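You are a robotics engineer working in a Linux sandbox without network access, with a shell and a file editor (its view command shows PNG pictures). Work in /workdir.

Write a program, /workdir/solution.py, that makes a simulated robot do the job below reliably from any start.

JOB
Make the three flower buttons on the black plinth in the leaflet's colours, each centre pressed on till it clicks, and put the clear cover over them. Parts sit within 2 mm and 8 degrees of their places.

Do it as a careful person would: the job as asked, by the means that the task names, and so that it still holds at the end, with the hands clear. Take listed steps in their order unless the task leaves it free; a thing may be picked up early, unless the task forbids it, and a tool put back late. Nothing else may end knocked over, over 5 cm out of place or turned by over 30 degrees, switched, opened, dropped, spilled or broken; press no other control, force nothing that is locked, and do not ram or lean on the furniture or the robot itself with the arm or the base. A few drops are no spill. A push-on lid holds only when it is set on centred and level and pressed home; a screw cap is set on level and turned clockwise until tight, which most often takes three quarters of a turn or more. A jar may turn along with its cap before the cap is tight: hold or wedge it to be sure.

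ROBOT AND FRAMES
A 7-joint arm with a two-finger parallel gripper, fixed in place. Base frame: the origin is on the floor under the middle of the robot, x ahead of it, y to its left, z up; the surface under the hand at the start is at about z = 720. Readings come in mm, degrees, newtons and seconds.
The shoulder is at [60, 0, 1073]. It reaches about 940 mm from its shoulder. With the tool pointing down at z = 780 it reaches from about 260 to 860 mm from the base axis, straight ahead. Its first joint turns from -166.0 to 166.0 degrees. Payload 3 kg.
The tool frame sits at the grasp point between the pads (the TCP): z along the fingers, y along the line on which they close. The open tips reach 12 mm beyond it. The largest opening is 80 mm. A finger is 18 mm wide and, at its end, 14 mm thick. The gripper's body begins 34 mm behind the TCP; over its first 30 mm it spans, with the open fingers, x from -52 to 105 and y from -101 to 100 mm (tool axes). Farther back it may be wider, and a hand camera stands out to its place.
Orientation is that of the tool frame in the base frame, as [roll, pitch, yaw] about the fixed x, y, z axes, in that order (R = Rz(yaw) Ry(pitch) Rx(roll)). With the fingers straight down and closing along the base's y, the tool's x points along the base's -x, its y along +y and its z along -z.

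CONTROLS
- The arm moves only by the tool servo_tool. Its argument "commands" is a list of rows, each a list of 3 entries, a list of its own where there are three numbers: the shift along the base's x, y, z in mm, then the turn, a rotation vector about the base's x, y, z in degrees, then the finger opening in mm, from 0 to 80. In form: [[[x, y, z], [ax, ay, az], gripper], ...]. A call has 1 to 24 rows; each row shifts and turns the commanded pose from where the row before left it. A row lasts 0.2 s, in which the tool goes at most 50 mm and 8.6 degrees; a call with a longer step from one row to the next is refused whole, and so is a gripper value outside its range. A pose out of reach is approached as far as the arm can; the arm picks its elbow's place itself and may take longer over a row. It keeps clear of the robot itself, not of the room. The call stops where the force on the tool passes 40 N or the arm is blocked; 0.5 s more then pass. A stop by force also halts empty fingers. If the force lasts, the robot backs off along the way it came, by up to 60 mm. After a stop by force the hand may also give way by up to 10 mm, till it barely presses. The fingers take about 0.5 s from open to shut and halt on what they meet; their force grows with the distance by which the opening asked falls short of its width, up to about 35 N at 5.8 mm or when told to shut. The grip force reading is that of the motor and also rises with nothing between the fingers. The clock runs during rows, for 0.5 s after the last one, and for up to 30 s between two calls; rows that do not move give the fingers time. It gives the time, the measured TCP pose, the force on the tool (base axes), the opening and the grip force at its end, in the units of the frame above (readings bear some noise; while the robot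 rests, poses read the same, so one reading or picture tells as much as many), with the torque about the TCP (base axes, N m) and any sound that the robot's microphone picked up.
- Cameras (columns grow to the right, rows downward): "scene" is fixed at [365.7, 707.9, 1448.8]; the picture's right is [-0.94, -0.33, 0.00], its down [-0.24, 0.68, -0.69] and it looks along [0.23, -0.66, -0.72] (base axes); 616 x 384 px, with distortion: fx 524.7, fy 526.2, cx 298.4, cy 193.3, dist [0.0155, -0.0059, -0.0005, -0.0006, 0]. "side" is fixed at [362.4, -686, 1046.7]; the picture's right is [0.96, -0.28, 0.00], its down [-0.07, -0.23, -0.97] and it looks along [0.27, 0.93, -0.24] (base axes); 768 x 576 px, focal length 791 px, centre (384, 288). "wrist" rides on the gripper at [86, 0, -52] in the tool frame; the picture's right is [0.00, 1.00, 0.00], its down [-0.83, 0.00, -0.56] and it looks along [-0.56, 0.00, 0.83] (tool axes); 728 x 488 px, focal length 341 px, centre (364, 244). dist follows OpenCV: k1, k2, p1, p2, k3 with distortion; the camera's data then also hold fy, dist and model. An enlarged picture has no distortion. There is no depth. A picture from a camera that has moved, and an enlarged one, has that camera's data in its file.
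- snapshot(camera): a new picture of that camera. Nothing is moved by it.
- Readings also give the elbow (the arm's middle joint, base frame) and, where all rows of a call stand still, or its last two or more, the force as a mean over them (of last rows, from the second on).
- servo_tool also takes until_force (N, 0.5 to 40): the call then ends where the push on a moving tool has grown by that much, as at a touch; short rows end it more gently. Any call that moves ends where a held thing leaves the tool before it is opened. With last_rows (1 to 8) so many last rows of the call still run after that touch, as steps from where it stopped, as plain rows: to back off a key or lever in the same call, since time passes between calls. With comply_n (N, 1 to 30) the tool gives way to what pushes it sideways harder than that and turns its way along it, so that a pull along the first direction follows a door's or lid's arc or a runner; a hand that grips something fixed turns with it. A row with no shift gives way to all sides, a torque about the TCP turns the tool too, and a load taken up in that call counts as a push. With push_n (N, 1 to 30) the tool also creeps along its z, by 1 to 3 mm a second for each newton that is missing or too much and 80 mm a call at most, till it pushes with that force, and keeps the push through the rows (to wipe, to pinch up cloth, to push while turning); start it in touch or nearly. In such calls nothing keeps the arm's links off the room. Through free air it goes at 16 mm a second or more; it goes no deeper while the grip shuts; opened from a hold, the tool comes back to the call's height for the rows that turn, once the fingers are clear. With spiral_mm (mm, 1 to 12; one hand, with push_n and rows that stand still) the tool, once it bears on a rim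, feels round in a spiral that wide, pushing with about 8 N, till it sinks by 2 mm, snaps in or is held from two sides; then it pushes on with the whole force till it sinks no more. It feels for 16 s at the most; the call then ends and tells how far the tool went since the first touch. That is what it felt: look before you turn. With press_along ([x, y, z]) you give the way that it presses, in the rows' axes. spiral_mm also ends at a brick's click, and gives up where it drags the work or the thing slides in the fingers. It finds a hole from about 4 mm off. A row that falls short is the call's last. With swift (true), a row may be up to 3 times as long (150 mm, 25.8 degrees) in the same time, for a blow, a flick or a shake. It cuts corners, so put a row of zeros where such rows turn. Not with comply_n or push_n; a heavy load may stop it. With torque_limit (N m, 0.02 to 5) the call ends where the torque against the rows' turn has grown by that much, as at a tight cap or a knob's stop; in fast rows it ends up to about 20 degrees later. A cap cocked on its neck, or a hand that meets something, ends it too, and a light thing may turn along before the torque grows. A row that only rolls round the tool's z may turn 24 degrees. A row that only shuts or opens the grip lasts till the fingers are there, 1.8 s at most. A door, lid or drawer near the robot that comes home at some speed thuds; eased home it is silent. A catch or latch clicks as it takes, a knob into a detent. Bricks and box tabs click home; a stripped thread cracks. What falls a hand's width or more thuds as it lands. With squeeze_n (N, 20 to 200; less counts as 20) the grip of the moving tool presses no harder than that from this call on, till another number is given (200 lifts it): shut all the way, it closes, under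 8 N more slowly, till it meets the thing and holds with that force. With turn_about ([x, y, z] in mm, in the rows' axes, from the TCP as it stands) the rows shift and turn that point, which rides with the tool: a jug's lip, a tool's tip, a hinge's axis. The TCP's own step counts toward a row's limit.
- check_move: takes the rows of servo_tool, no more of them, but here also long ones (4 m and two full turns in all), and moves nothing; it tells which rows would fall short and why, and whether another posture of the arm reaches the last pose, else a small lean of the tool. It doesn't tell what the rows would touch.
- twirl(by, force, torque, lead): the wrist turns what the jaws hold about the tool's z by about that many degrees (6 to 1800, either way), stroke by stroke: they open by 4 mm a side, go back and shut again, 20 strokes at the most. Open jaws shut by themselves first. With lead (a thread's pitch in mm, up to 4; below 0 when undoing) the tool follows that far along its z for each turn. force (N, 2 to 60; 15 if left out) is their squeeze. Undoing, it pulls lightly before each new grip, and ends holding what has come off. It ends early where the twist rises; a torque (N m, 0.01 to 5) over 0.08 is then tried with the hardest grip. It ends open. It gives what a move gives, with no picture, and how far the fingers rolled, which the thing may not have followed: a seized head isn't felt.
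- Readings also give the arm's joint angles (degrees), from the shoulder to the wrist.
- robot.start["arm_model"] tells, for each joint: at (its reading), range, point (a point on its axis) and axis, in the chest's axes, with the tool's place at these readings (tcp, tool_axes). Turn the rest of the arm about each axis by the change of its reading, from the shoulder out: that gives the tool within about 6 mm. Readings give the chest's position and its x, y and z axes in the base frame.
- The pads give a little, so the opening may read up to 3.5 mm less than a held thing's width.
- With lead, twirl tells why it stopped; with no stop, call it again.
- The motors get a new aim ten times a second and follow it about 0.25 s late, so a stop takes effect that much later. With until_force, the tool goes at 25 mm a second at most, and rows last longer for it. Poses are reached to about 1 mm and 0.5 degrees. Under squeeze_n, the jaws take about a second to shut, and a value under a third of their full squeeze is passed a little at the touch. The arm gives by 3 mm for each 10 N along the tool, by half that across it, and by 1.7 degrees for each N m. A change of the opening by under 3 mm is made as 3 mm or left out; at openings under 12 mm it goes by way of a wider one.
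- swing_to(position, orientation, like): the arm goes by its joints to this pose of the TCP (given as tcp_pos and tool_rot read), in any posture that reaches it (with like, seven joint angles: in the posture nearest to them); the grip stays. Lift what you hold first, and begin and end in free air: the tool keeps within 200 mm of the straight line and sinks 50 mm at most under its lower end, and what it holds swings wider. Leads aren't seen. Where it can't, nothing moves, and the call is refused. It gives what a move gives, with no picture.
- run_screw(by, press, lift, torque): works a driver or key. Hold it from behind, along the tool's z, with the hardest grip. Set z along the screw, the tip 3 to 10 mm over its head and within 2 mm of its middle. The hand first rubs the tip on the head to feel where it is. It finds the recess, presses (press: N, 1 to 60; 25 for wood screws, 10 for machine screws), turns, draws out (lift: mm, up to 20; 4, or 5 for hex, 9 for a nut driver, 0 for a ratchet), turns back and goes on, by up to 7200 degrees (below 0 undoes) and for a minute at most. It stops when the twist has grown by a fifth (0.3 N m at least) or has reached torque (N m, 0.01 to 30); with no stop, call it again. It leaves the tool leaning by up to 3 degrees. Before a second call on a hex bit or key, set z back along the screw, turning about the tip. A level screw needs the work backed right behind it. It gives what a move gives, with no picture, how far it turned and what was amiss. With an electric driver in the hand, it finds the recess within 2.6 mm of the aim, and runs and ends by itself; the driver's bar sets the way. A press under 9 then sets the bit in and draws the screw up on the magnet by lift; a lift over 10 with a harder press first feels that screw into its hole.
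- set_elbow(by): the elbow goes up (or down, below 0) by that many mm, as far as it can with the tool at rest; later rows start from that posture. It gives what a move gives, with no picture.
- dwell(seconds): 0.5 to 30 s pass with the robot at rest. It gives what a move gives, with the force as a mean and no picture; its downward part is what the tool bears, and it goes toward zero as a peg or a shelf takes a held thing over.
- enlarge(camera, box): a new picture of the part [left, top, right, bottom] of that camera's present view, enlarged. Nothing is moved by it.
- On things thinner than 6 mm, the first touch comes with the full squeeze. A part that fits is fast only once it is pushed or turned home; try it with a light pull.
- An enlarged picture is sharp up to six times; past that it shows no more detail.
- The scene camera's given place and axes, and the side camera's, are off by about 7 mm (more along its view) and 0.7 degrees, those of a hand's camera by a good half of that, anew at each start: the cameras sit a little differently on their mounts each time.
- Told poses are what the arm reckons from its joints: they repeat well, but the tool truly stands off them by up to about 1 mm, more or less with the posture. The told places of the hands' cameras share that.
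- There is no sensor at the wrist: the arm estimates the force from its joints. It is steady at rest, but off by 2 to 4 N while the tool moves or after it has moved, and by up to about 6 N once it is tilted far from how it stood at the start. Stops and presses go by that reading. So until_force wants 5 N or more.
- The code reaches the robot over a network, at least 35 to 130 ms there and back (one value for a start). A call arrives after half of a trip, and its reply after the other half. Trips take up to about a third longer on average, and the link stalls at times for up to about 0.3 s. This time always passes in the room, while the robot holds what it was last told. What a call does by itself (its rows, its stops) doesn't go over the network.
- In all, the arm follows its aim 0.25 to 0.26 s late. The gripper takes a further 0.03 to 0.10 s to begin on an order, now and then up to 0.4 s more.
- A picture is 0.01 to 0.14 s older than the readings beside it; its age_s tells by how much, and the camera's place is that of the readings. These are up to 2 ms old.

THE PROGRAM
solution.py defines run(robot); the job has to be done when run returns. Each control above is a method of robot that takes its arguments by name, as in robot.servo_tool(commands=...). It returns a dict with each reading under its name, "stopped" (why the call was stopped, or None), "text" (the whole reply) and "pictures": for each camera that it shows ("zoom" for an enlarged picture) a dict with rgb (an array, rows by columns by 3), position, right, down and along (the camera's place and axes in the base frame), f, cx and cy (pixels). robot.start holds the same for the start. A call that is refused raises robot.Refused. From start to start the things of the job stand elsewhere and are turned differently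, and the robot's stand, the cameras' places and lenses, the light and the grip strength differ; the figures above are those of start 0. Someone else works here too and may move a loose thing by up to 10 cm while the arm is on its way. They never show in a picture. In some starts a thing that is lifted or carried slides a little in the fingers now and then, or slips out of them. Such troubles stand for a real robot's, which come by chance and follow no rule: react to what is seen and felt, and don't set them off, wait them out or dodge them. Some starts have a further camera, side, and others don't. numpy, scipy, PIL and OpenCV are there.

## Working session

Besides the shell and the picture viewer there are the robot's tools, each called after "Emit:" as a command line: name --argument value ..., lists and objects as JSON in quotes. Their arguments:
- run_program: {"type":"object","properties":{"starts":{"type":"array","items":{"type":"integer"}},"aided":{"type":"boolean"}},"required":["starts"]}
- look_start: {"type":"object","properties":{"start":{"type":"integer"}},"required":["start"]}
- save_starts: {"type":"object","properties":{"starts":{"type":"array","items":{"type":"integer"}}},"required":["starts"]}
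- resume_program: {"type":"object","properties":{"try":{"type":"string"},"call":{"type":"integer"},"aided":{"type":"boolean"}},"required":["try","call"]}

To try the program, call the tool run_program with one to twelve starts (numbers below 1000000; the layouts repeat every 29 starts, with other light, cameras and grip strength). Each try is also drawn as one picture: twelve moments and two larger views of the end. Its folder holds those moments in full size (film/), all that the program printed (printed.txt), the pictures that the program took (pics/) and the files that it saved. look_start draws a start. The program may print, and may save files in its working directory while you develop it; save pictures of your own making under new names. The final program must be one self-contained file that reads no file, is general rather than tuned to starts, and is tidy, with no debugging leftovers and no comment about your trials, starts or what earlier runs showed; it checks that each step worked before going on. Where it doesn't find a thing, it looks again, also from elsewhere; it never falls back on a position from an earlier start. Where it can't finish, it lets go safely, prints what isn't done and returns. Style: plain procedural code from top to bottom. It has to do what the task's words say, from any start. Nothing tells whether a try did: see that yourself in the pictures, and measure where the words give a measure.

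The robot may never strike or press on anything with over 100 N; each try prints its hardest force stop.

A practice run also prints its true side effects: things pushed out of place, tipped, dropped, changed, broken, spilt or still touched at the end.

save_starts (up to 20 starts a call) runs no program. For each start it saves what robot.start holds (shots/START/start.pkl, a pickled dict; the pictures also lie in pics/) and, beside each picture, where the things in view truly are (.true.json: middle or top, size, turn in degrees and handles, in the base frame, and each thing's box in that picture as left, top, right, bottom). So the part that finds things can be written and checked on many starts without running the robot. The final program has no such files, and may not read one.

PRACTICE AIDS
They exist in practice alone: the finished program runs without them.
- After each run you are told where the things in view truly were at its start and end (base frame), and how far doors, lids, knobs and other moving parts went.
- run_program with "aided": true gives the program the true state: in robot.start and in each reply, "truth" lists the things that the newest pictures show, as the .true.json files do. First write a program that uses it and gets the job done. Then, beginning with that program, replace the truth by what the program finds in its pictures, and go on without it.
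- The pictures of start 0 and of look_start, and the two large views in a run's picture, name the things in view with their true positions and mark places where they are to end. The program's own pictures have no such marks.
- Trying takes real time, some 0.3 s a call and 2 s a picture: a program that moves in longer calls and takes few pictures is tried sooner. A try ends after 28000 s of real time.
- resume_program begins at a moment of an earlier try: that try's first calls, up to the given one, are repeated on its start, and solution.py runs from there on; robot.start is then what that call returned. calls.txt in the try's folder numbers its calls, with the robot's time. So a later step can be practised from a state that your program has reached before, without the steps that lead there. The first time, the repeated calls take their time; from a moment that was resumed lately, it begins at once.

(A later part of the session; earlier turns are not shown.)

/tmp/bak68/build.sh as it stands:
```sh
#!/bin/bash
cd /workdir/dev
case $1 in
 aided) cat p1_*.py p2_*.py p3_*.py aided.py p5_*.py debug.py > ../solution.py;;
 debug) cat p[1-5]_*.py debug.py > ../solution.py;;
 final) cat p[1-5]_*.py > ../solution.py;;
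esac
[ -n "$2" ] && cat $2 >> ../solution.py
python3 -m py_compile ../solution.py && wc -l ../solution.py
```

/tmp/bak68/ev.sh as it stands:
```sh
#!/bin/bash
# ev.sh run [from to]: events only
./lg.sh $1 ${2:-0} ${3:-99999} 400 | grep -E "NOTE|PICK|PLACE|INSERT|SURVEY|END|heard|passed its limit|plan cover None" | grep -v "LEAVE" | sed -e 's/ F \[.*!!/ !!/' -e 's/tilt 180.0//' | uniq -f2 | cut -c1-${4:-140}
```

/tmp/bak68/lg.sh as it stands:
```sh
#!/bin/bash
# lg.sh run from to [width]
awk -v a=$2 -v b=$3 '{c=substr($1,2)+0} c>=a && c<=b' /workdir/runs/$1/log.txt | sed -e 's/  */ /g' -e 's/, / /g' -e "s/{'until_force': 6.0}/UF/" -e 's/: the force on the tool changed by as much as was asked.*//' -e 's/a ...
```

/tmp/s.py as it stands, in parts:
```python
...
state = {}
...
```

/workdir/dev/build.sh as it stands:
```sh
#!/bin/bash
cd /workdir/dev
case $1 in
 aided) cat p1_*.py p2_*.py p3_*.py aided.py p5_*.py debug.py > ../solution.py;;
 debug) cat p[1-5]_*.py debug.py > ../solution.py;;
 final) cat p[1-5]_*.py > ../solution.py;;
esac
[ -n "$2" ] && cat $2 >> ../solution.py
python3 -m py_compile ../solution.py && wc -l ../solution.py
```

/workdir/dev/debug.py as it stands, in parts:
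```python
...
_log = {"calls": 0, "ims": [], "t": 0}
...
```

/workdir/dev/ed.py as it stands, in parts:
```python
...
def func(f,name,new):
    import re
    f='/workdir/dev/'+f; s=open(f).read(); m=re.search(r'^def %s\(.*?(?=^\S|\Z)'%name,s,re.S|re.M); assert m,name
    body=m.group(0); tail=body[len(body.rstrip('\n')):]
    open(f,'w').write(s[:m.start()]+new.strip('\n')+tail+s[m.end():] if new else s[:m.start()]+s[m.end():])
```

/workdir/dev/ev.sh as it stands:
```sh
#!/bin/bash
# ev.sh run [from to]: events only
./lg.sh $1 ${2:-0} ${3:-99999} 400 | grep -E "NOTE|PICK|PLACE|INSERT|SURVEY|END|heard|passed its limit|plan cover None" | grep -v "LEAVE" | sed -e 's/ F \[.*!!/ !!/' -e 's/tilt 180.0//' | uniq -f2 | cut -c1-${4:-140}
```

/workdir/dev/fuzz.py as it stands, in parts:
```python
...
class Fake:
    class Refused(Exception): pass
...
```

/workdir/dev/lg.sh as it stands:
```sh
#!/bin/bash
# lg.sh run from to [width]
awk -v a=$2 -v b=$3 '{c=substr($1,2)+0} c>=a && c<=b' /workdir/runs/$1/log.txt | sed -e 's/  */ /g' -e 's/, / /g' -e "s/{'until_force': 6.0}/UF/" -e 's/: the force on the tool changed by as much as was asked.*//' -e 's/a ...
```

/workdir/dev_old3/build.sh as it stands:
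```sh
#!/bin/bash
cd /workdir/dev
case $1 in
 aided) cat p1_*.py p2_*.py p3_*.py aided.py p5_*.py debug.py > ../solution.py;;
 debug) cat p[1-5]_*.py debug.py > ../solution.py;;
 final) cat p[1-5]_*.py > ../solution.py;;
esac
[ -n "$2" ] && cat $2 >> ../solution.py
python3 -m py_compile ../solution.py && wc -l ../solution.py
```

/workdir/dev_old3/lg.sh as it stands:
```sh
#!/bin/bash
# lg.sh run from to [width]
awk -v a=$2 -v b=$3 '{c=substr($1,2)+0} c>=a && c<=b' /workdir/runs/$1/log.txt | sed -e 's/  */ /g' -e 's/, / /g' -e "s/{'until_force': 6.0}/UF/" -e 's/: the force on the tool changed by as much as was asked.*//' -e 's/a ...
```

```bash
cd /workdir/dev; python3 sm.py 078 | cut -c1-260; mkdir -p bak78; cp p[1-5]_*.py bak78/; ./build.sh final; cd ..; awk 'length>140' solution.py | wc -l; python3 -m pyflakes solution.py 2>&1 | head; grep -n -E "print|open\(|pickle|truth|import " solution.py; python3 - <<'E'
import ast,re
src=open('/workdir/solution.py').read(); t=ast.parse(src)
names=[n.name for n in t.body if isinstance(n,ast.FunctionDef)]
print('dups',[n for n in set(names) if names.count(n)>1])
for n in t.body:
    if isinstance(n,ast.Assign):
        for x in ast.walk(n.targets[0]):
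            if isinstance(x,ast.Name): names.append(x.id)
used=[x.id for x in ast.walk(t) if isinstance(x,ast.Name) and isinstance(x.ctx,ast.Load)]
print('unused',[n for n in names if n not in used])
# local names that hide a function which the same function also calls
funcs={n.name for n in t.body if isinstance(n,ast.FunctionDef)}
for f in t.body:
    if isinstance(f,ast.FunctionDef):
        loc={x.id for x in ast.walk(f) if isinstance(x,ast.Name) and isinstance(x.ctx,ast.Store)}|{a.arg for a in f.args.args}
        called={x.func.id for x in ast.walk(f) if isinstance(x,ast.Call) and isinstance(x.func,ast.Name)}
        if loc&called&funcs: print('shadow',f.name,loc&called&funcs)
E
```

```text
078_start184 L10 done 13 cpu 243 t1211 snaps4 OK13 y2 | 145:THROW 163:ASIDE 163:place-small 178:S+ 178:APART 192:S+ 213:ASIDE 213:TURN 227:S+ 260:S+ 279:ASIDE 279:TURN 295:S+ 315:ASIDE 315:TURN 331:S+ 333:pick-large 348:S+ 380:S+ 390:SLIP 392:place-small 408:S
078_start185 L11 done 13 cpu 199 t1172 snaps3 OK13 y1 | 160:THROW 177:ASIDE 177:place-small 192:S+ 192:APART 206:S+ 226:ASIDE 226:TURN 240:S+ 273:S+ 292:ASIDE 292:TURN 308:S+ 325:ASIDE 325:TURN 341:S+ 358:ins-large 366:ins-large 376:STOP 393:S+ 417:ins-small 4
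1983 ../solution.py
0
python3.13: No module named pyflakes
5:import re
6:from itertools import combinations, product
8:import cv2
9:import numpy as np
10:from scipy import fft
11:from scipy.ndimage import distance_transform_edt, gaussian_filter1d
12:from scipy.optimize import least_squares
13:from scipy.spatial.transform import Rotation
939:    """The leaflet's plane and, along its foot, the distance to the nearest paper; None if too little print is seen."""
946:    printed = local[abs(local[:, 2]) < 15.0, 0]
956:    held = (abs(sideways[:, None] - printed) < LEAFLET_HALF).sum(1)
958:    # Another sheet may stand in the same row, so only a strip without print on each side counts as free.
960:    others = np.r_[printed[abs(printed - middle) > LEAFLET_HALF + 60.0], np.inf]
1980:        print("The robot refused a call:", refusal)
1983:        print("Not done:", "the cover" if kind == "cover" else f"button {seat + 1}: {kind}" + (f" {colour} ring" if colour else ""))
dups []
unused []
```

Emit:
run_program --starts '[187,188,189,190,191,192,193,194,195,196,197,198]'

```text
start 187: the program ran to its end; ended at 474 s after 372 calls; force stops 0; side effects: none; picture: runs/079_start187/film.png
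truly, at the start (base frame, mm): sample plinth middle [723.0, 70.0, 733.0], turned -88.0 degrees; button back middle [894.0, -100.0, 730.0], turned -88.0 degrees; large orange petal ring middle [741.0, 333.0, 742.0], turned -89.0 degrees; small white petal ring middle [817.0, 265.0, 742.0], turned -58.0 degrees; button back middle [642.0, 202.0, 730.0], turned 130.0 degrees; large pink petal ring middle [816.0, 335.0, 742.0], turned -72.0 degrees; small yellow petal ring middle [668.0, 263.0, 742.0], turned -41.0 degrees; button back middle [767.0, -167.0, 730.0], turned -138.0 degrees; large green petal ring middle [667.0, 333.0, 742.0], turned -55.0 degrees; small red petal ring middle [743.0, 264.0, 742.0], turned -24.0 degrees; clear cover middle [853.0, 96.0, 737.0], turned -73.0 degrees; button centre middle [852.0, -40.0, 725.0], turned -73.0 degrees; button centre middle [600.0, -153.0, 725.0], turned 48.0 degrees; button centre middle [614.0, -14.0, 725.0], turned -135.0 degrees; green sieve middle [680.0, -257.0, 734.0], turned -81.0 degrees; orange sieve middle [680.0, -377.0, 734.0], turned -96.0 degrees
truly, at the end (base frame, mm): sample plinth middle [723.0, 70.0, 733.0], turned -88.0 degrees; button back middle [724.0, 14.0, 751.0], turned -63.0 degrees; large orange petal ring middle [722.0, 123.0, 751.0], turned -89.0 degrees; small white petal ring middle [722.0, 125.0, 754.0], turned 20.0 degrees; button back middle [722.0, 124.0, 751.0], turned 114.0 degrees; large pink petal ring middle [724.0, 69.0, 751.0], turned -15.0 degrees; small yellow petal ring middle [724.0, 70.0, 754.0], turned 21.0 degrees; button back middle [723.0, 70.0, 751.0], turned -117.0 degrees; large green petal ring middle [723.0, 14.0, 751.0], turned -158.0 degrees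; small red petal ring middle [724.0, 13.0, 754.0], turned -123.0 degrees; clear cover middle [723.0, 70.0, 757.0], turned 91.0 degrees; button centre middle [722.0, 124.0, 761.0], turned -99.0 degrees; button centre middle [724.0, 14.0, 761.0], turned 58.0 degrees; button centre middle [723.0, 70.0, 761.0], turned -131.0 degrees; parts rail middle [765.0, -95.0, 729.0], turned 0.0 degrees; green sieve middle [680.0, -257.0, 734.0], turned -81.0 degrees

start 188: the program ran to its end; ended at 578 s after 393 calls; force stops 0; side effects: none; picture: runs/079_start188/film.png
truly, at the start (base frame, mm): sample plinth middle [548.0, 114.0, 733.0], turned 3.0 degrees; button back middle [658.0, -53.0, 730.0], turned 89.0 degrees; large orange petal ring middle [706.0, 363.0, 742.0], turned -128.0 degrees; small white petal ring middle [722.0, 262.0, 742.0], turned -97.0 degrees; button back middle [581.0, 16.0, 730.0], turned 133.0 degrees; large pink petal ring middle [765.0, 317.0, 742.0], turned -111.0 degrees; small yellow petal ring middle [605.0, 354.0, 742.0], turned -80.0 degrees; button back middle [729.0, 53.0, 730.0], turned -14.0 degrees; large green petal ring middle [648.0, 409.0, 742.0], turned -94.0 degrees; small red petal ring middle [664.0, 308.0, 742.0], turned -63.0 degrees; clear cover middle [852.0, 107.0, 737.0], turned -90.0 degrees; button centre middle [697.0, -76.0, 725.0], turned 164.0 degrees; button centre middle [739.0, 165.0, 725.0], turned -179.0 degrees; button centre middle [796.0, 90.0, 725.0], turned 145.0 degrees; peg board middle [686.0, 337.0, 733.0], turned -128.0 degrees; parts rail middle [715.0, 5.0, 729.0], turned 0.0 degrees
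truly, at the end (base frame, mm): sample plinth middle [548.0, 114.0, 733.0], turned 3.0 degrees; button back middle [492.0, 111.0, 751.0], turned 111.0 degrees; large orange petal ring middle [491.0, 110.0, 751.0], turned -140.0 degrees; small white petal ring middle [492.0, 110.0, 754.0], turned -105.0 degrees; button back middle [603.0, 117.0, 751.0], turned 135.0 degrees; large pink petal ring middle [547.0, 114.0, 751.0], turned -141.0 degrees; small yellow petal ring middle [548.0, 113.0, 754.0], turned -105.0 degrees; button back middle [548.0, 114.0, 751.0], turned -74.0 degrees; large green petal ring middle [602.0, 116.0, 751.0], turned -141.0 degrees; small red petal ring middle [603.0, 116.0, 754.0], turned -105.0 degrees; clear cover middle [548.0, 113.0, 757.0], turned -177.0 degrees; button centre middle [548.0, 114.0, 761.0], turned -179.0 degrees; button centre middle [603.0, 117.0, 761.0], turned 175.0 degrees; button centre middle [492.0, 111.0, 761.0], turned 148.0 degrees; parts rail middle [700.0, 3.0, 729.0], turned 1.0 degrees; green sieve middle [630.0, -157.0, 734.0], turned -81.0 degrees

start 189: the program ran to its end; ended at 6693 s after 2739 calls; force stops 4, the hardest at 53 N; side effects: fl pegs on the floor; picture: runs/079_start189/film.png
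truly, at the start (base frame, mm): sample plinth middle [709.0, -8.0, 733.0], turned -93.0 degrees; button back middle [840.0, 18.0, 730.0], turned -171.0 degrees; large orange petal ring middle [734.0, 237.0, 742.0], turned -83.0 degrees; small white petal ring middle [818.0, 177.0, 742.0], turned -52.0 degrees; button back middle [809.0, -193.0, 730.0], turned -170.0 degrees; large pink petal ring middle [809.0, 246.0, 742.0], turned -66.0 degrees; small yellow petal ring middle [669.0, 159.0, 742.0], turned -35.0 degrees; button back middle [856.0, -102.0, 730.0], turned 114.0 degrees; large green petal ring middle [661.0, 228.0, 742.0], turned -49.0 degrees; small red petal ring middle [744.0, 169.0, 742.0], turned -18.0 degrees; clear cover middle [540.0, -29.0, 737.0], turned -77.0 degrees; button centre middle [466.0, -102.0, 725.0], turned -65.0 degrees; button centre middle [628.0, -194.0, 725.0], turned -65.0 degrees; button centre middle [549.0, -181.0, 725.0], turned -46.0 degrees; green sieve middle [630.0, -307.0, 734.0], turned -81.0 degrees; orange sieve middle [630.0, -427.0, 734.0], turned -96.0 degrees
truly, at the end (base frame, mm): sample plinth middle [709.0, -8.0, 733.0], turned -93.0 degrees; button back middle [709.0, -8.0, 751.0], turned -166.0 degrees; large orange petal ring middle [713.0, 46.0, 751.0], turned -22.0 degrees; small white petal ring middle [711.0, 47.0, 754.0], turned 158.0 degrees; button back middle [712.0, 47.0, 751.0], turned -134.0 degrees; large pink petal ring middle [710.0, -8.0, 751.0], turned -21.0 degrees; small yellow petal ring middle [710.0, -7.0, 754.0], turned 15.0 degrees; button back middle [706.0, -63.0, 751.0], turned 107.0 degrees; large green petal ring middle [706.0, -62.0, 751.0], turned 52.0 degrees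; small red petal ring middle [706.0, -64.0, 754.0], turned -57.0 degrees; clear cover middle [540.0, -29.0, 737.0], turned -77.0 degrees; button centre middle [709.0, -8.0, 761.0], turned -50.0 degrees; button centre middle [712.0, 47.0, 761.0], turned -75.0 degrees; button centre middle [549.0, -181.0, 725.0], turned -46.0 degrees; green sieve middle [631.0, -307.0, 734.0], turned -81.0 degrees; parts rail middle [715.0, -145.0, 729.0], turned 0.0 degrees
Not done: button 3: centre
Not done: the cover

start 190: the program ran to its end; ended at 627 s after 411 calls; force stops 0; side effects: none; picture: runs/079_start190/film.png
truly, at the start (base frame, mm): sample plinth middle [676.0, 74.0, 733.0], turned -95.0 degrees; button back middle [825.0, -225.0, 730.0], turned -102.0 degrees; large orange petal ring middle [706.0, 314.0, 742.0], turned -102.0 degrees; small white petal ring middle [765.0, 230.0, 742.0], turned -71.0 degrees; button back middle [648.0, -136.0, 730.0], turned -114.0 degrees; large pink petal ring middle [780.0, 298.0, 742.0], turned -85.0 degrees; small yellow petal ring middle [619.0, 262.0, 742.0], turned -54.0 degrees; button back middle [596.0, 12.0, 730.0], turned 173.0 degrees; large green petal ring middle [634.0, 330.0, 742.0], turned -68.0 degrees; small red petal ring middle [692.0, 246.0, 742.0], turned -37.0 degrees; clear cover middle [798.0, 90.0, 737.0], turned -108.0 degrees; button centre middle [810.0, -152.0, 725.0], turned -136.0 degrees; button centre middle [845.0, -73.0, 725.0], turned -50.0 degrees; button centre middle [650.0, -179.0, 725.0], turned -102.0 degrees; parts rail middle [715.0, -95.0, 729.0], turned 0.0 degrees; peg board middle [699.0, 282.0, 733.0], turned -102.0 degrees
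truly, at the end (base frame, mm): sample plinth middle [676.0, 74.0, 733.0], turned -95.0 degrees; button back middle [671.0, 20.0, 751.0], turned -84.0 degrees; large orange petal ring middle [681.0, 128.0, 751.0], turned -96.0 degrees; small white petal ring middle [682.0, 130.0, 754.0], turned 12.0 degrees; button back middle [681.0, 129.0, 751.0], turned -18.0 degrees; large pink petal ring middle [678.0, 74.0, 751.0], turned -23.0 degrees; small yellow petal ring middle [677.0, 74.0, 754.0], turned 13.0 degrees; button back middle [676.0, 74.0, 751.0], turned -177.0 degrees; large green petal ring middle [672.0, 19.0, 751.0], turned -25.0 degrees; small red petal ring middle [670.0, 20.0, 754.0], turned -133.0 degrees; clear cover middle [676.0, 74.0, 757.0], turned -95.0 degrees; button centre middle [671.0, 20.0, 761.0], turned -112.0 degrees; button centre middle [676.0, 74.0, 761.0], turned -34.0 degrees; button centre middle [681.0, 129.0, 761.0], turned -33.0 degrees; parts rail middle [715.0, -95.0, 729.0], turned 0.0 degrees; green sieve middle [630.0, -257.0, 734.0], turned -81.0 degrees

start 191: the program ran to its end; ended at 463 s after 361 calls; force stops 1, the hardest at 40 N; side effects: none; picture: runs/079_start191/film.png
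truly, at the start (base frame, mm): sample plinth middle [580.0, 144.0, 733.0], turned 44.0 degrees; button back middle [635.0, -38.0, 730.0], turned -121.0 degrees; large orange petal ring middle [585.0, 395.0, 742.0], turned -106.0 degrees; small white petal ring middle [638.0, 308.0, 742.0], turned -75.0 degrees; button back middle [797.0, -108.0, 730.0], turned -18.0 degrees; large pink petal ring middle [657.0, 375.0, 742.0], turned -89.0 degrees; small yellow petal ring middle [494.0, 349.0, 742.0], turned -58.0 degrees; button back middle [782.0, 32.0, 730.0], turned 141.0 degrees; large green petal ring middle [513.0, 416.0, 742.0], turned -72.0 degrees; small red petal ring middle [566.0, 329.0, 742.0], turned -41.0 degrees; clear cover middle [746.0, 232.0, 737.0], turned -91.0 degrees; button centre middle [709.0, -39.0, 725.0], turned -39.0 degrees; button centre middle [408.0, 62.0, 725.0], turned -53.0 degrees; button centre middle [537.0, -60.0, 725.0], turned 174.0 degrees; green sieve middle [580.0, -157.0, 734.0], turned -81.0 degrees; orange sieve middle [580.0, -277.0, 734.0], turned -96.0 degrees
truly, at the end (base frame, mm): sample plinth middle [580.0, 144.0, 733.0], turned 44.0 degrees; button back middle [540.0, 106.0, 751.0], turned -32.0 degrees; large orange petal ring middle [539.0, 104.0, 751.0], turned -100.0 degrees; small white petal ring middle [540.0, 105.0, 754.0], turned -64.0 degrees; button back middle [579.0, 144.0, 751.0], turned 3.0 degrees; large pink petal ring middle [579.0, 143.0, 751.0], turned -99.0 degrees; small yellow petal ring middle [580.0, 143.0, 754.0], turned -63.0 degrees; button back middle [619.0, 182.0, 751.0], turned 170.0 degrees; large green petal ring middle [618.0, 181.0, 751.0], turned -99.0 degrees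; small red petal ring middle [619.0, 183.0, 754.0], turned 9.0 degrees; clear cover middle [579.0, 143.0, 757.0], turned -136.0 degrees; button centre middle [619.0, 182.0, 761.0], turned 54.0 degrees; button centre middle [540.0, 106.0, 761.0], turned -59.0 degrees; button centre middle [579.0, 144.0, 761.0], turned -162.0 degrees; parts rail middle [665.0, 5.0, 729.0], turned 0.0 degrees; peg board middle [576.0, 364.0, 733.0], turned -106.0 degrees

start 192: the program ran to its end; ended at 668 s after 459 calls; force stops 0; side effects: none; picture: runs/079_start192/film.png
truly, at the start (base frame, mm): sample plinth middle [624.0, 68.0, 733.0], turned -177.0 degrees; button back middle [901.0, -160.0, 730.0], turned 118.0 degrees; large orange petal ring middle [725.0, 225.0, 742.0], turned -89.0 degrees; small white petal ring middle [802.0, 157.0, 742.0], turned -58.0 degrees; button back middle [909.0, -108.0, 730.0], turned 62.0 degrees; large pink petal ring middle [801.0, 226.0, 742.0], turned -72.0 degrees; small yellow petal ring middle [652.0, 155.0, 742.0], turned -41.0 degrees; button back middle [775.0, 67.0, 730.0], turned -34.0 degrees; large green petal ring middle [651.0, 224.0, 742.0], turned -55.0 degrees; small red petal ring middle [727.0, 156.0, 742.0], turned -24.0 degrees; clear cover middle [870.0, 24.0, 737.0], turned -90.0 degrees; button centre middle [749.0, -89.0, 725.0], turned 22.0 degrees; button centre middle [800.0, -61.0, 725.0], turned 81.0 degrees; button centre middle [736.0, -18.0, 725.0], turned -115.0 degrees
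truly, at the end (base frame, mm): sample plinth middle [624.0, 68.0, 733.0], turned -177.0 degrees; button back middle [569.0, 66.0, 751.0], turned 158.0 degrees; large orange petal ring middle [678.0, 69.0, 751.0], turned -105.0 degrees; small white petal ring middle [679.0, 69.0, 754.0], turned -69.0 degrees; button back middle [624.0, 68.0, 751.0], turned 157.0 degrees; large pink petal ring middle [623.0, 67.0, 751.0], turned -106.0 degrees; small yellow petal ring middle [624.0, 67.0, 754.0], turned -69.0 degrees; button back middle [679.0, 70.0, 751.0], turned -29.0 degrees; large green petal ring middle [569.0, 64.0, 751.0], turned -106.0 degrees; small red petal ring middle [570.0, 65.0, 754.0], turned -70.0 degrees; clear cover middle [624.0, 69.0, 757.0], turned -177.0 degrees; button centre middle [569.0, 66.0, 761.0], turned 84.0 degrees; button centre middle [679.0, 70.0, 761.0], turned 91.0 degrees; button centre middle [624.0, 68.0, 761.0], turned -111.0 degrees; peg board middle [726.0, 192.0, 733.0], turned -89.0 degrees; parts rail middle [765.0, -145.0, 729.0], turned 0.0 degrees

start 193: the program ran to its end; ended at 576 s after 408 calls; force stops 0; side effects: none; picture: runs/079_start193/film.png
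truly, at the start (base frame, mm): sample plinth middle [524.0, 186.0, 733.0], turned 177.0 degrees; button back middle [513.0, 34.0, 730.0], turned 47.0 degrees; large orange petal ring middle [595.0, 470.0, 742.0], turned -111.0 degrees; small white petal ring middle [641.0, 379.0, 742.0], turned -80.0 degrees; button back middle [554.0, 99.0, 730.0], turned -156.0 degrees; large pink petal ring middle [665.0, 444.0, 742.0], turned -94.0 degrees; small yellow petal ring middle [501.0, 432.0, 742.0], turned -63.0 degrees; button back middle [511.0, 270.0, 730.0], turned 58.0 degrees; large green petal ring middle [525.0, 497.0, 742.0], turned -77.0 degrees; small red petal ring middle [571.0, 405.0, 742.0], turned -46.0 degrees; clear cover middle [770.0, 210.0, 737.0], turned -92.0 degrees; button centre middle [807.0, 20.0, 725.0], turned 147.0 degrees; button centre middle [672.0, 150.0, 725.0], turned 79.0 degrees; button centre middle [705.0, -10.0, 725.0], turned 165.0 degrees; peg board middle [583.0, 440.0, 733.0], turned -111.0 degrees; parts rail middle [665.0, 55.0, 729.0], turned 0.0 degrees
truly, at the end (base frame, mm): sample plinth middle [524.0, 186.0, 733.0], turned 177.0 degrees; button back middle [579.0, 183.0, 751.0], turned 61.0 degrees; large orange petal ring middle [579.0, 183.0, 751.0], turned -111.0 degrees; small white petal ring middle [579.0, 183.0, 754.0], turned -146.0 degrees; button back middle [469.0, 189.0, 751.0], turned -151.0 degrees; large pink petal ring middle [524.0, 185.0, 751.0], turned -113.0 degrees; small yellow petal ring middle [524.0, 185.0, 754.0], turned -77.0 degrees; button back middle [524.0, 187.0, 751.0], turned 53.0 degrees; large green petal ring middle [468.0, 188.0, 751.0], turned -111.0 degrees; small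 red petal ring middle [469.0, 188.0, 754.0], turned -75.0 degrees; clear cover middle [523.0, 186.0, 757.0], turned 177.0 degrees; button centre middle [579.0, 183.0, 761.0], turned 83.0 degrees; button centre middle [469.0, 189.0, 761.0], turned 96.0 degrees; button centre middle [524.0, 187.0, 761.0], turned 137.0 degrees; parts rail middle [665.0, 55.0, 729.0], turned 0.0 degrees; peg board middle [583.0, 440.0, 733.0], turned -111.0 degrees

start 194: the program ran to its end; ended at 566 s after 396 calls; force stops 0; side effects: none; picture: runs/079_start194/film.png
truly, at the start (base frame, mm): sample plinth middle [583.0, 53.0, 733.0], turned -178.0 degrees; button back middle [632.0, -26.0, 730.0], turned 116.0 degrees; large orange petal ring middle [673.0, 320.0, 742.0], turned -110.0 degrees; small white petal ring middle [720.0, 228.0, 742.0], turned -79.0 degrees; button back middle [773.0, -74.0, 730.0], turned -170.0 degrees; large pink petal ring middle [744.0, 293.0, 742.0], turned -93.0 degrees; small yellow petal ring middle [579.0, 281.0, 742.0], turned -62.0 degrees; button back middle [787.0, -178.0, 730.0], turned -41.0 degrees; large green petal ring middle [604.0, 346.0, 742.0], turned -76.0 degrees; small red petal ring middle [650.0, 254.0, 742.0], turned -45.0 degrees; clear cover middle [765.0, 83.0, 737.0], turned -85.0 degrees; button centre middle [598.0, -18.0, 725.0], turned -125.0 degrees; button centre middle [807.0, -62.0, 725.0], turned -13.0 degrees; button centre middle [547.0, -18.0, 725.0], turned -66.0 degrees; peg board middle [662.0, 289.0, 733.0], turned -110.0 degrees
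truly, at the end (base frame, mm): sample plinth middle [583.0, 53.0, 733.0], turned -178.0 degrees; button back middle [638.0, 55.0, 751.0], turned 123.0 degrees; large orange petal ring middle [637.0, 55.0, 751.0], turned -176.0 degrees; small white petal ring middle [638.0, 54.0, 754.0], turned -68.0 degrees; button back middle [529.0, 51.0, 751.0], turned -161.0 degrees; large pink petal ring middle [583.0, 52.0, 751.0], turned -106.0 degrees; small yellow petal ring middle [584.0, 52.0, 754.0], turned -70.0 degrees; button back middle [583.0, 53.0, 751.0], turned -21.0 degrees; large green petal ring middle [528.0, 50.0, 751.0], turned -105.0 degrees; small red petal ring middle [529.0, 51.0, 754.0], turned -69.0 degrees; clear cover middle [583.0, 53.0, 757.0], turned -178.0 degrees; button centre middle [529.0, 51.0, 761.0], turned -117.0 degrees; button centre middle [638.0, 55.0, 761.0], turned -7.0 degrees; button centre middle [583.0, 53.0, 761.0], turned -4.0 degrees; parts rail middle [665.0, -95.0, 729.0], turned 0.0 degrees; peg board middle [662.0, 289.0, 733.0], turned -110.0 degrees

start 195: the program ran to its end; ended at 445 s after 349 calls; force stops 0; side effects: none; picture: runs/079_start195/film.png
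truly, at the start (base frame, mm): sample plinth middle [586.0, 225.0, 733.0], turned 173.0 degrees; button back middle [525.0, 314.0, 730.0], turned -139.0 degrees; large orange petal ring middle [677.0, 421.0, 742.0], turned -88.0 degrees; small white petal ring middle [755.0, 354.0, 742.0], turned -57.0 degrees; button back middle [778.0, -31.0, 730.0], turned 21.0 degrees; large pink petal ring middle [752.0, 424.0, 742.0], turned -71.0 degrees; small yellow petal ring middle [605.0, 349.0, 742.0], turned -40.0 degrees; button back middle [706.0, -77.0, 730.0], turned 165.0 degrees; large green petal ring middle [603.0, 418.0, 742.0], turned -54.0 degrees; small red petal ring middle [680.0, 352.0, 742.0], turned -23.0 degrees; clear cover middle [760.0, 131.0, 737.0], turned -90.0 degrees; button centre middle [600.0, 100.0, 725.0], turned -47.0 degrees; button centre middle [695.0, 100.0, 725.0], turned 29.0 degrees; button centre middle [526.0, -52.0, 725.0], turned 123.0 degrees
truly, at the end (base frame, mm): sample plinth middle [586.0, 225.0, 733.0], turned 173.0 degrees; button back middle [641.0, 218.0, 751.0], turned -149.0 degrees; large orange petal ring middle [641.0, 216.0, 751.0], turned -115.0 degrees; small white petal ring middle [642.0, 216.0, 754.0], turned -79.0 degrees; button back middle [532.0, 232.0, 751.0], turned 50.0 degrees; large pink petal ring middle [585.0, 224.0, 751.0], turned -115.0 degrees; small yellow petal ring middle [586.0, 225.0, 754.0], turned -79.0 degrees; button back middle [586.0, 225.0, 751.0], turned -164.0 degrees; large green petal ring middle [531.0, 231.0, 751.0], turned -115.0 degrees; small red petal ring middle [531.0, 231.0, 754.0], turned -79.0 degrees; clear cover middle [586.0, 225.0, 757.0], turned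 173.0 degrees; button centre middle [586.0, 225.0, 761.0], turned -39.0 degrees; button centre middle [641.0, 218.0, 761.0], turned 39.0 degrees; button centre middle [532.0, 232.0, 761.0], turned 153.0 degrees; peg board middle [678.0, 388.0, 733.0], turned -88.0 degrees; parts rail middle [665.0, 5.0, 729.0], turned 0.0 degrees

start 196: the program ran to its end; ended at 633 s after 476 calls; force stops 0; side effects: none; picture: runs/079_start196/film.png
truly, at the start (base frame, mm): sample plinth middle [705.0, 39.0, 733.0], turned 90.0 degrees; button back middle [563.0, 210.0, 730.0], turned -160.0 degrees; large orange petal ring middle [741.0, 329.0, 742.0], turned -102.0 degrees; small white petal ring middle [801.0, 245.0, 742.0], turned -71.0 degrees; button back middle [610.0, -158.0, 730.0], turned 9.0 degrees; large pink petal ring middle [815.0, 314.0, 742.0], turned -85.0 degrees; small yellow petal ring middle [654.0, 276.0, 742.0], turned -54.0 degrees; button back middle [805.0, -147.0, 730.0], turned -67.0 degrees; large green petal ring middle [668.0, 344.0, 742.0], turned -68.0 degrees; small red petal ring middle [728.0, 261.0, 742.0], turned -37.0 degrees; clear cover middle [798.0, 81.0, 737.0], turned -90.0 degrees; button centre middle [576.0, 12.0, 725.0], turned 48.0 degrees; button centre middle [850.0, -99.0, 725.0], turned -138.0 degrees; button centre middle [550.0, -63.0, 725.0], turned 152.0 degrees
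truly, at the end (base frame, mm): sample plinth middle [705.0, 39.0, 733.0], turned 90.0 degrees; button back middle [705.0, 39.0, 751.0], turned -137.0 degrees; large orange petal ring middle [705.0, -15.0, 751.0], turned 163.0 degrees; small white petal ring middle [706.0, -17.0, 754.0], turned -89.0 degrees; button back middle [705.0, -16.0, 751.0], turned 13.0 degrees; large pink petal ring middle [706.0, 39.0, 751.0], turned 17.0 degrees; small yellow petal ring middle [706.0, 39.0, 754.0], turned -18.0 degrees; button back middle [706.0, 94.0, 751.0], turned -23.0 degrees; large green petal ring middle [708.0, 94.0, 751.0], turned 16.0 degrees; small red petal ring middle [707.0, 93.0, 754.0], turned -19.0 degrees; clear cover middle [705.0, 39.0, 757.0], turned -90.0 degrees; button centre middle [706.0, 94.0, 761.0], turned 59.0 degrees; button centre middle [705.0, -16.0, 761.0], turned -122.0 degrees; button centre middle [705.0, 39.0, 761.0], turned 161.0 degrees; parts rail middle [715.0, -95.0, 729.0], turned 0.0 degrees; peg board middle [734.0, 297.0, 733.0], turned -102.0 degrees

start 197: the program ran to its end; ended at 524 s after 370 calls; force stops 0; side effects: none; picture: runs/079_start197/film.png
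truly, at the start (base frame, mm): sample plinth middle [552.0, 0.0, 733.0], turned 173.0 degrees; button back middle [765.0, -138.0, 730.0], turned 33.0 degrees; large orange petal ring middle [634.0, 320.0, 742.0], turned -78.0 degrees; small white petal ring middle [722.0, 268.0, 742.0], turned -47.0 degrees; button back middle [635.0, -126.0, 730.0], turned -172.0 degrees; large pink petal ring middle [707.0, 336.0, 742.0], turned -61.0 degrees; small yellow petal ring middle [576.0, 237.0, 742.0], turned -30.0 degrees; button back middle [584.0, -159.0, 730.0], turned -177.0 degrees; large green petal ring middle [561.0, 305.0, 742.0], turned -44.0 degrees; small red petal ring middle [649.0, 253.0, 742.0], turned -13.0 degrees; clear cover middle [780.0, 27.0, 737.0], turned -88.0 degrees; button centre middle [541.0, 102.0, 725.0], turned -130.0 degrees; button centre middle [702.0, 133.0, 725.0], turned 73.0 degrees; button centre middle [704.0, 10.0, 725.0], turned 100.0 degrees; peg board middle [641.0, 288.0, 733.0], turned -78.0 degrees
truly, at the end (base frame, mm): sample plinth middle [552.0, 0.0, 733.0], turned 173.0 degrees; button back middle [553.0, 0.0, 751.0], turned 42.0 degrees; large orange petal ring middle [607.0, -7.0, 751.0], turned -43.0 degrees; small white petal ring middle [607.0, -7.0, 754.0], turned -79.0 degrees; button back middle [498.0, 6.0, 751.0], turned -86.0 degrees; large pink petal ring middle [552.0, -2.0, 751.0], turned -115.0 degrees; small yellow petal ring middle [553.0, -1.0, 754.0], turned -79.0 degrees; button back middle [607.0, -6.0, 751.0], turned -172.0 degrees; large green petal ring middle [497.0, 5.0, 751.0], turned -116.0 degrees; small red petal ring middle [499.0, 6.0, 754.0], turned -6.0 degrees; clear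 cover middle [552.0, 0.0, 757.0], turned 173.0 degrees; button centre middle [553.0, 0.0, 761.0], turned -136.0 degrees; button centre middle [498.0, 6.0, 761.0], turned 66.0 degrees; button centre middle [607.0, -6.0, 761.0], turned 102.0 degrees; parts rail middle [665.0, -95.0, 729.0], turned 0.0 degrees; green sieve middle [580.0, -257.0, 734.0], turned -81.0 degrees

start 198: the program ran to its end; ended at 540 s after 370 calls; force stops 0; side effects: none; picture: runs/079_start198/film.png
truly, at the start (base frame, mm): sample plinth middle [704.0, 219.0, 733.0], turned -92.0 degrees; button back middle [807.0, 0.0, 730.0], turned -144.0 degrees; large orange petal ring middle [650.0, 463.0, 742.0], turned -87.0 degrees; small white petal ring middle [728.0, 397.0, 742.0], turned -56.0 degrees; button back middle [618.0, 210.0, 730.0], turned -19.0 degrees; large pink petal ring middle [725.0, 467.0, 742.0], turned -70.0 degrees; small yellow petal ring middle [579.0, 390.0, 742.0], turned -39.0 degrees; button back middle [552.0, 66.0, 730.0], turned 136.0 degrees; large green petal ring middle [575.0, 459.0, 742.0], turned -53.0 degrees; small red petal ring middle [654.0, 394.0, 742.0], turned -22.0 degrees; clear cover middle [825.0, 284.0, 737.0], turned -96.0 degrees; button centre middle [627.0, 306.0, 725.0], turned 174.0 degrees; button centre middle [785.0, 148.0, 725.0], turned 179.0 degrees; button centre middle [546.0, 23.0, 725.0], turned 148.0 degrees; green sieve middle [630.0, -107.0, 734.0], turned -81.0 degrees; orange sieve middle [630.0, -227.0, 734.0], turned -96.0 degrees
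truly, at the end (base frame, mm): sample plinth middle [704.0, 219.0, 733.0], turned -92.0 degrees; button back middle [703.0, 163.0, 751.0], turned -100.0 degrees; large orange petal ring middle [707.0, 273.0, 751.0], turned -92.0 degrees; small white petal ring middle [708.0, 274.0, 754.0], turned 15.0 degrees; button back middle [704.0, 219.0, 751.0], turned -27.0 degrees; large pink petal ring middle [706.0, 218.0, 751.0], turned -18.0 degrees; small yellow petal ring middle [705.0, 219.0, 754.0], turned 18.0 degrees; button back middle [707.0, 274.0, 751.0], turned 151.0 degrees; large green petal ring middle [704.0, 162.0, 751.0], turned -20.0 degrees; small red petal ring middle [703.0, 164.0, 754.0], turned 16.0 degrees; clear cover middle [705.0, 218.0, 757.0], turned -92.0 degrees; button centre middle [707.0, 274.0, 761.0], turned 171.0 degrees; button centre middle [704.0, 219.0, 761.0], turned -179.0 degrees; button centre middle [703.0, 163.0, 761.0], turned 134.0 degrees; parts rail middle [715.0, 55.0, 729.0], turned 0.0 degrees; green sieve middle [630.0, -107.0, 734.0], turned -81.0 degrees
```

```bash
cd /workdir; cp solution.py dev/final_079.py; cd runs/079_start189; ls | head; head -5 calls.txt | cut -c1-220; wc -l calls.txt; grep -n -i -E "stop|heard|left" calls.txt | cut -c1-200 | head -30; ls film
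```

```text
calls.txt
film
film.png
pics
printed.txt
solution.py
1 2.3 s swing_to
2 3.7 s servo_tool
3 3.7 s snapshot
4 6.1 s servo_tool
5 6.1 s snapshot
2739 calls.txt
00_0s.png
01_113s.png
02_256s.png
03_658s.png
04_1126s.png
05_1570s.png
06_2399s.png
07_3135s.png
08_3866s.png
09_4764s.png
10_5558s.png
11_6693s.png
```

View /workdir/runs/079_start189/film.png

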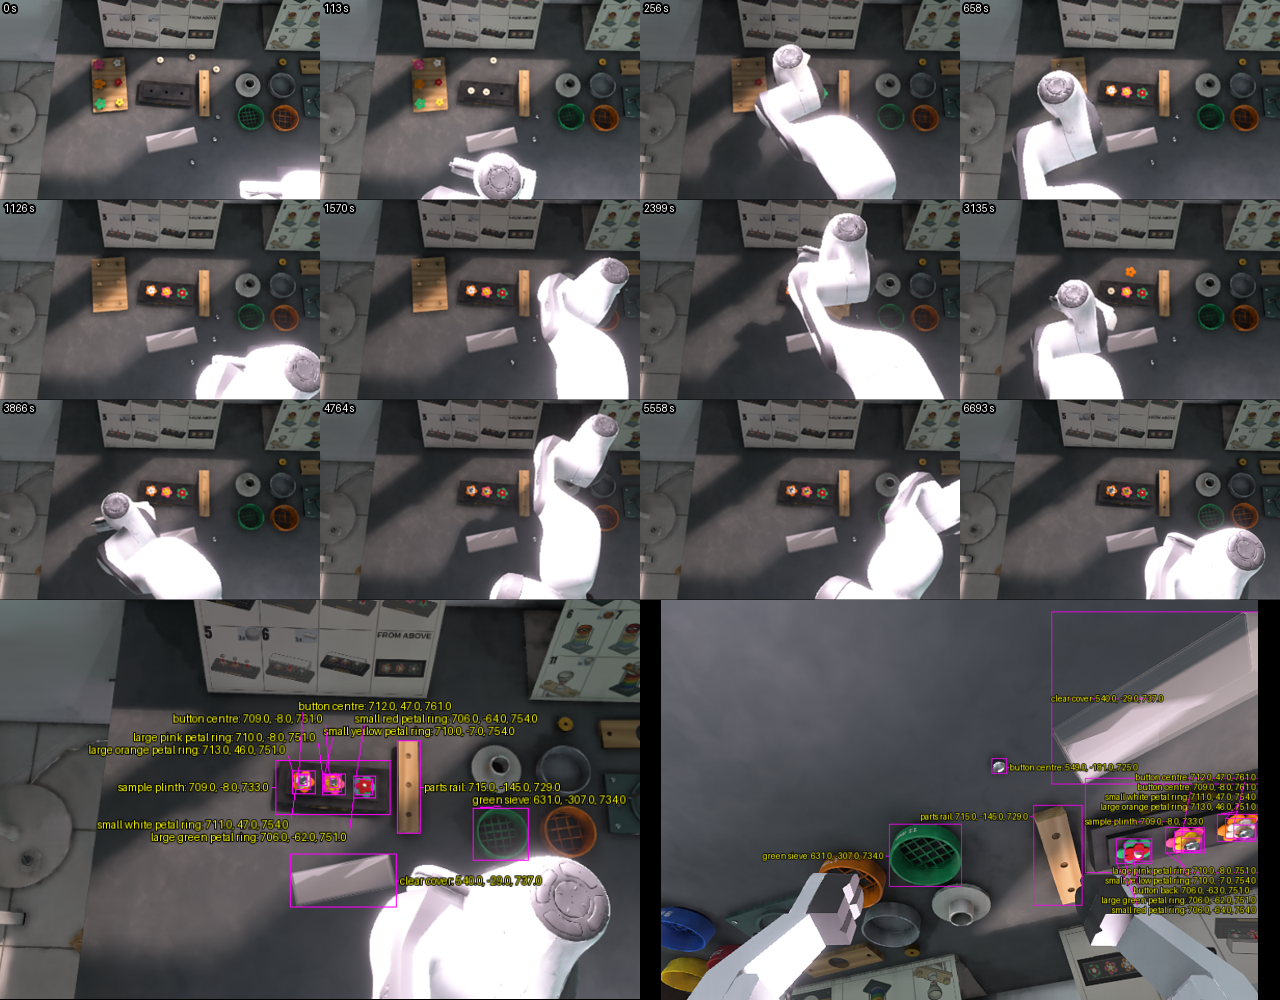

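```bash
cd /workdir/dev; sed -n 70,200p debug.py | cut -c1-220; cat > xl.py <<'E'


# ======== development only: cut the try short
_locate0 = locate
_search0 = search
def search(thing):
    if _log["calls"] > LIMIT: raise state["robot"].Refused("enough")
    return _search0(thing)
LIMIT = 560
E
./build.sh debug xl.py
```

```text
_wrap("agreement", _agreed)
_wrap("best_fit", _fitted)
_wrap("hand_view", _viewed)
_wrap("survey", _surveyed)
_wrap("plan_grasp", _planned)
_wrap("rim_shading", lambda out, *a: _say('shading', out))
_wrap("label_side", lambda out, *a: _say('label %.2f' % out))
_wrap("solve_mount", lambda out, v, m: _say('mount', difference(np.eye(4), out[0]), 'score %.2f' % out[1]))
_wrap("pick", lambda out, t, *a: _say('PICK', t["kind"], t.get("colour"), _show(out)))
_wrap("see_held", lambda out, k, h: _say('HELD', k, _show(out)))
_wrap("see_plinth", lambda out: _say('z %.1f %.1f' % (state["heights"][-1], state["plinth"][2, 3])) or state["turns"] and _say('turns', {k: round(v) for k, v in state["turns"].items()}))
_wrap("search", lambda out, t: _say('NOTE SEARCH%s' % '-+'[bool(out)], t["kind"], _show(t["pose"]), 'TRUE', _truth(t["kind"], t["colour"], t["pose"][:3, 3])))
_wrap("leave", lambda out, t, p: _say('NOTE LEAVE', t["kind"], _show(t["pose"]), 'TRUE', _truth(t["kind"], t["colour"], t["pose"][:3, 3])))
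_wrap("turn_over", lambda out, t, v: _say('NOTE TURN', t["kind"], _show(t["pose"])))
_wrap("drag_clear", lambda out, t: _say('NOTE DRAG', t["kind"], _show(t["pose"]), 'TRUE', _truth(t["kind"], t["colour"], t["pose"][:3, 3])))
_wrap("uncover", lambda out: _say('NOTE UNCOVER'))
_wrap("finish_on_seat", lambda out, t, *a: _say('NOTE FINISH%s' % '-+'[bool(out)], t["kind"]))
_wrap("flower_right", lambda out, s: out or _say('NOTE FLOWER-', s))
_wrap("inspect", lambda out, t: out or _say('NOTE INSP-' + t["kind"]))
_wrap("insert", lambda out, k, g, h, f: _say('INSERT', k, out, 'off', (state["tool"] @ h)[:3, 3] - g[:3, 3], 'F', state["force"]))
_wrap("place", lambda out, t, h, s: _say('PLACE', t["kind"], t.get("colour"), s, out))
_run = run
def run(robot):
    import pickle
    try:
        spy = _Spy(robot); _run(spy)
        if robot.start.get("truth"): _log["end"] = spy.snapshot(camera="scene").get("truth", []) + spy.snapshot(camera="wrist").get("truth", [])
    finally:
        _say('END done', len(state.get("built", [])), 'cpu %.0f' % _time.process_time())
        pickle.dump({"views": _log.get("views"), "truths": _log.get("truths"), "fits": _log.get("fits"), "end": _log.get("end"), **{k: state.get(k) for k in ("mount", "leaflet", "camera", "middle", "plinth", "table tint"
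_wrap("touch", lambda out, *a: _say('touch %.1f' % out))
_wrap("cover_down", lambda out, *a: _say('NOTE DOWN', out))
_wrap("take_apart", lambda out, s: _say('NOTE APART', s))
_wrap("put_aside", lambda out, t, *a: _say('NOTE ASIDE', t["kind"], _show(t["pose"])))
2095 ../solution.py
```

Emit:
run_program --starts '[189]' --aided true

```text
start 189: the program ran to its end; ended at 1125 s after 601 calls; force stops 1, the hardest at 40 N; side effects: none; picture: runs/080_start189/film.png
truly, at the start (base frame, mm): sample plinth middle [709.0, -8.0, 733.0], turned -93.0 degrees; button back middle [840.0, 18.0, 730.0], turned -171.0 degrees; large orange petal ring middle [734.0, 237.0, 742.0], turned -83.0 degrees; small white petal ring middle [818.0, 177.0, 742.0], turned -52.0 degrees; button back middle [809.0, -193.0, 730.0], turned -170.0 degrees; large pink petal ring middle [809.0, 246.0, 742.0], turned -66.0 degrees; small yellow petal ring middle [669.0, 159.0, 742.0], turned -35.0 degrees; button back middle [856.0, -102.0, 730.0], turned 114.0 degrees; large green petal ring middle [661.0, 228.0, 742.0], turned -49.0 degrees; small red petal ring middle [744.0, 169.0, 742.0], turned -18.0 degrees; clear cover middle [540.0, -29.0, 737.0], turned -77.0 degrees; button centre middle [466.0, -102.0, 725.0], turned -65.0 degrees; button centre middle [628.0, -194.0, 725.0], turned -65.0 degrees; button centre middle [549.0, -181.0, 725.0], turned -46.0 degrees; green sieve middle [630.0, -307.0, 734.0], turned -81.0 degrees; orange sieve middle [630.0, -427.0, 734.0], turned -96.0 degrees
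truly, at the end (base frame, mm): sample plinth middle [709.0, -8.0, 733.0], turned -93.0 degrees; button back middle [709.0, -7.0, 751.0], turned -167.0 degrees; large orange petal ring middle [711.0, 46.0, 751.0], turned -94.0 degrees; small white petal ring middle [711.0, 48.0, 754.0], turned 159.0 degrees; button back middle [712.0, 47.0, 751.0], turned -131.0 degrees; large pink petal ring middle [709.0, -8.0, 751.0], turned -21.0 degrees; small yellow petal ring middle [709.0, -7.0, 754.0], turned 15.0 degrees; button back middle [705.0, -63.0, 751.0], turned 115.0 degrees; large green petal ring middle [706.0, -62.0, 751.0], turned 52.0 degrees; small red petal ring middle [706.0, -63.0, 754.0], turned -57.0 degrees; clear cover middle [540.0, -29.0, 737.0], turned -77.0 degrees; button centre middle [466.0, -102.0, 725.0], turned -65.0 degrees; button centre middle [628.0, -194.0, 725.0], turned -65.0 degrees; button centre middle [549.0, -181.0, 725.0], turned -46.0 degrees; green sieve middle [630.0, -307.0, 734.0], turned -81.0 degrees; parts rail middle [715.0, -145.0, 729.0], turned 0.0 degrees
The robot refused a call: enough
Not done: button 1: centre
Not done: button 2: centre
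Not done: button 3: centre
Not done: the cover
```

```bash
cd /workdir/dev; ./ev.sh 080_start189 200 99999 200 | grep -v -E "INSERT|PLACE" | cut -c1-190 | sed -e 's/plinth.*True//' | head -30; ./lg.sh 080_start189 200 99999 110 | grep "looks_right centre" | cut -d'|' -f1 | head -24; ls ../runs/080_start189/map*
```

```text
[207 324s] NOTE SEARCH+ small [714.91 46.92 760.43] yaw 39.9 tilt 53.1 TRUE [([716.0 48.0 760.0] 41.0 54)]
[215 343s] PICK small white [0.28 0.85 9.27] yaw 125.9 tilt 175.0
[226 363s] NOTE ASIDE small [592.02 128.32 724.52] yaw 54.0 tilt 0.0
[241 401s] NOTE SEARCH+ large [725.65 41.28 758.02] yaw 57.2 tilt 29.8 TRUE [([727.0 41.0 758.0] -17.0 30)]
[246 418s] PICK large orange [-0.15 1.15 9.82] yaw 125.1 tilt 165.0
[252 428s] NOTE ASIDE large [540.46 177.27 725.4 ] yaw 84.0 tilt 0.0
[267 467s] NOTE SEARCH+ large [541.1 177.52 721.73] yaw 11.6 tilt 0.1 TRUE [([543.0 179.0 721.0] 12.0 0)]
[267 467s] NOTE APART 0
[281 518s] NOTE SEARCH+ back [731.2 39.4 756.77] yaw -0.6 tilt 0.1 TRUE [([732.0 40.0 757.0] -136.0 0)]
[286 537s] PICK back None [ 0.01 -0. 12.71] yaw -180.0 
[311 586s] NOTE SEARCH+ large [541.42 177.18 721.68] yaw 11.5 tilt 0.0 TRUE [([543.0 179.0 721.0] 12.0 0)]
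[316 602s] PICK large orange [-0.19 1.15 10.62] yaw -162.0 
[319 607s] NOTE LOST [('large' 'orange' 0)] [712.08 46.79 783.28]
[335 648s] NOTE SEARCH+ large [706.28 71.8 750.28] yaw 38.7 tilt 10.2 TRUE [([708.0 73.0 749.0] 39.0 10)]
[341 666s] PICK large orange [ 0.01 -1.15 8.1 ] yaw 90.0 
[344 671s] NOTE LOST [('large' 'orange' 0)] [710.87 53.64 787.73]
[360 711s] NOTE SEARCH+ large [702.56 72.9 749.82] yaw 5.9 tilt 10.7 TRUE [([702.0 74.0 749.0] 150.0 10)]
[366 728s] PICK large orange [-0.04 1.15 8.6 ] yaw 126.0 
[392 780s] NOTE SEARCH+ small [591.68 128.2 722.1 ] yaw 55.8 tilt 0.1 TRUE [([593.0 129.0 721.0] 56.0 0)]
[397 796s] PICK small white [-0.31 0.85 10.27] yaw 126.0 
[400 800s] NOTE LOST [('small' 'white' 0)] [632.31 100.85 783.83]
[416 840s] NOTE SEARCH+ small [625.37 90.86 721.86] yaw 9.8 tilt 0.2 TRUE [([626.0 93.0 721.0] 82.0 0)]
[421 856s] PICK small white [ 0.07 0.85 10.17] yaw -162.0 
[439 879s] PICK small yellow [-0.53 -0.85 9.22] yaw 162.0 
[458 902s] PICK small red [0.61 0.85 9.19] yaw 126.0 
[491 944s] SURVEY  [('c' 539 -29)]
[503 971s] SURVEY  [('c' 754 -311) ('c' 539 -29)]
[505 985s] NOTE INSP-centre
[532 1051s] NOTE SEARCH- centre [ 754. -311. 720.] yaw 0.0 tilt 0.0 TRUE [([628.0 -194.0 725.0] -65.0 0)]
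[548 1081s] SURVEY  [('c' 539 -29)]
[505 985s] looks_right centre 0.25 [ 750.53 -314.46 720. ] yaw -1.0 tilt 0.0 
[518 1016s] looks_right centre 0.22 [ 750.96 -310.3 737.63] yaw 34.9 tilt 89.9 
[518 1016s] looks_right centre 0.22 [ 751.38 -309.57 737.63] yaw 34.7 tilt 89.9 
[518 1016s] looks_right centre 0.41 [ 752.21 -311.1 737.63] yaw 34.6 tilt 89.7 
[525 1034s] looks_right centre 0.27 [ 763.19 -382.28 737.74] yaw -14.0 tilt 89.8 
[525 1034s] looks_right centre 0.31 [ 761.84 -382.51 737.75] yaw -13.9 tilt 90.2 
[525 1034s] looks_right centre 0.20 [ 762.69 -382.68 737.74] yaw -14.0 tilt 90.1 
[532 1051s] looks_right centre 0.31 [ 751.33 -303.68 751.94] yaw -15.3 tilt 60.6 
[532 1051s] looks_right centre 0.37 [ 752.79 -304.01 751.95] yaw -15.3 tilt 60.6 
[532 1051s] looks_right centre 0.20 [ 752.1 -303.37 751.94] yaw -15.5 tilt 60.9 
[562 1121s] looks_right centre 0.25 [ 742.95 -302.01 719.95] yaw -1.0 tilt 0.1 
../runs/080_start189/map_0013.jpg
../runs/080_start189/map_0491.jpg
../runs/080_start189/map_0503.jpg
../runs/080_start189/map_0548.jpg
../runs/080_start189/map_0560.jpg
```

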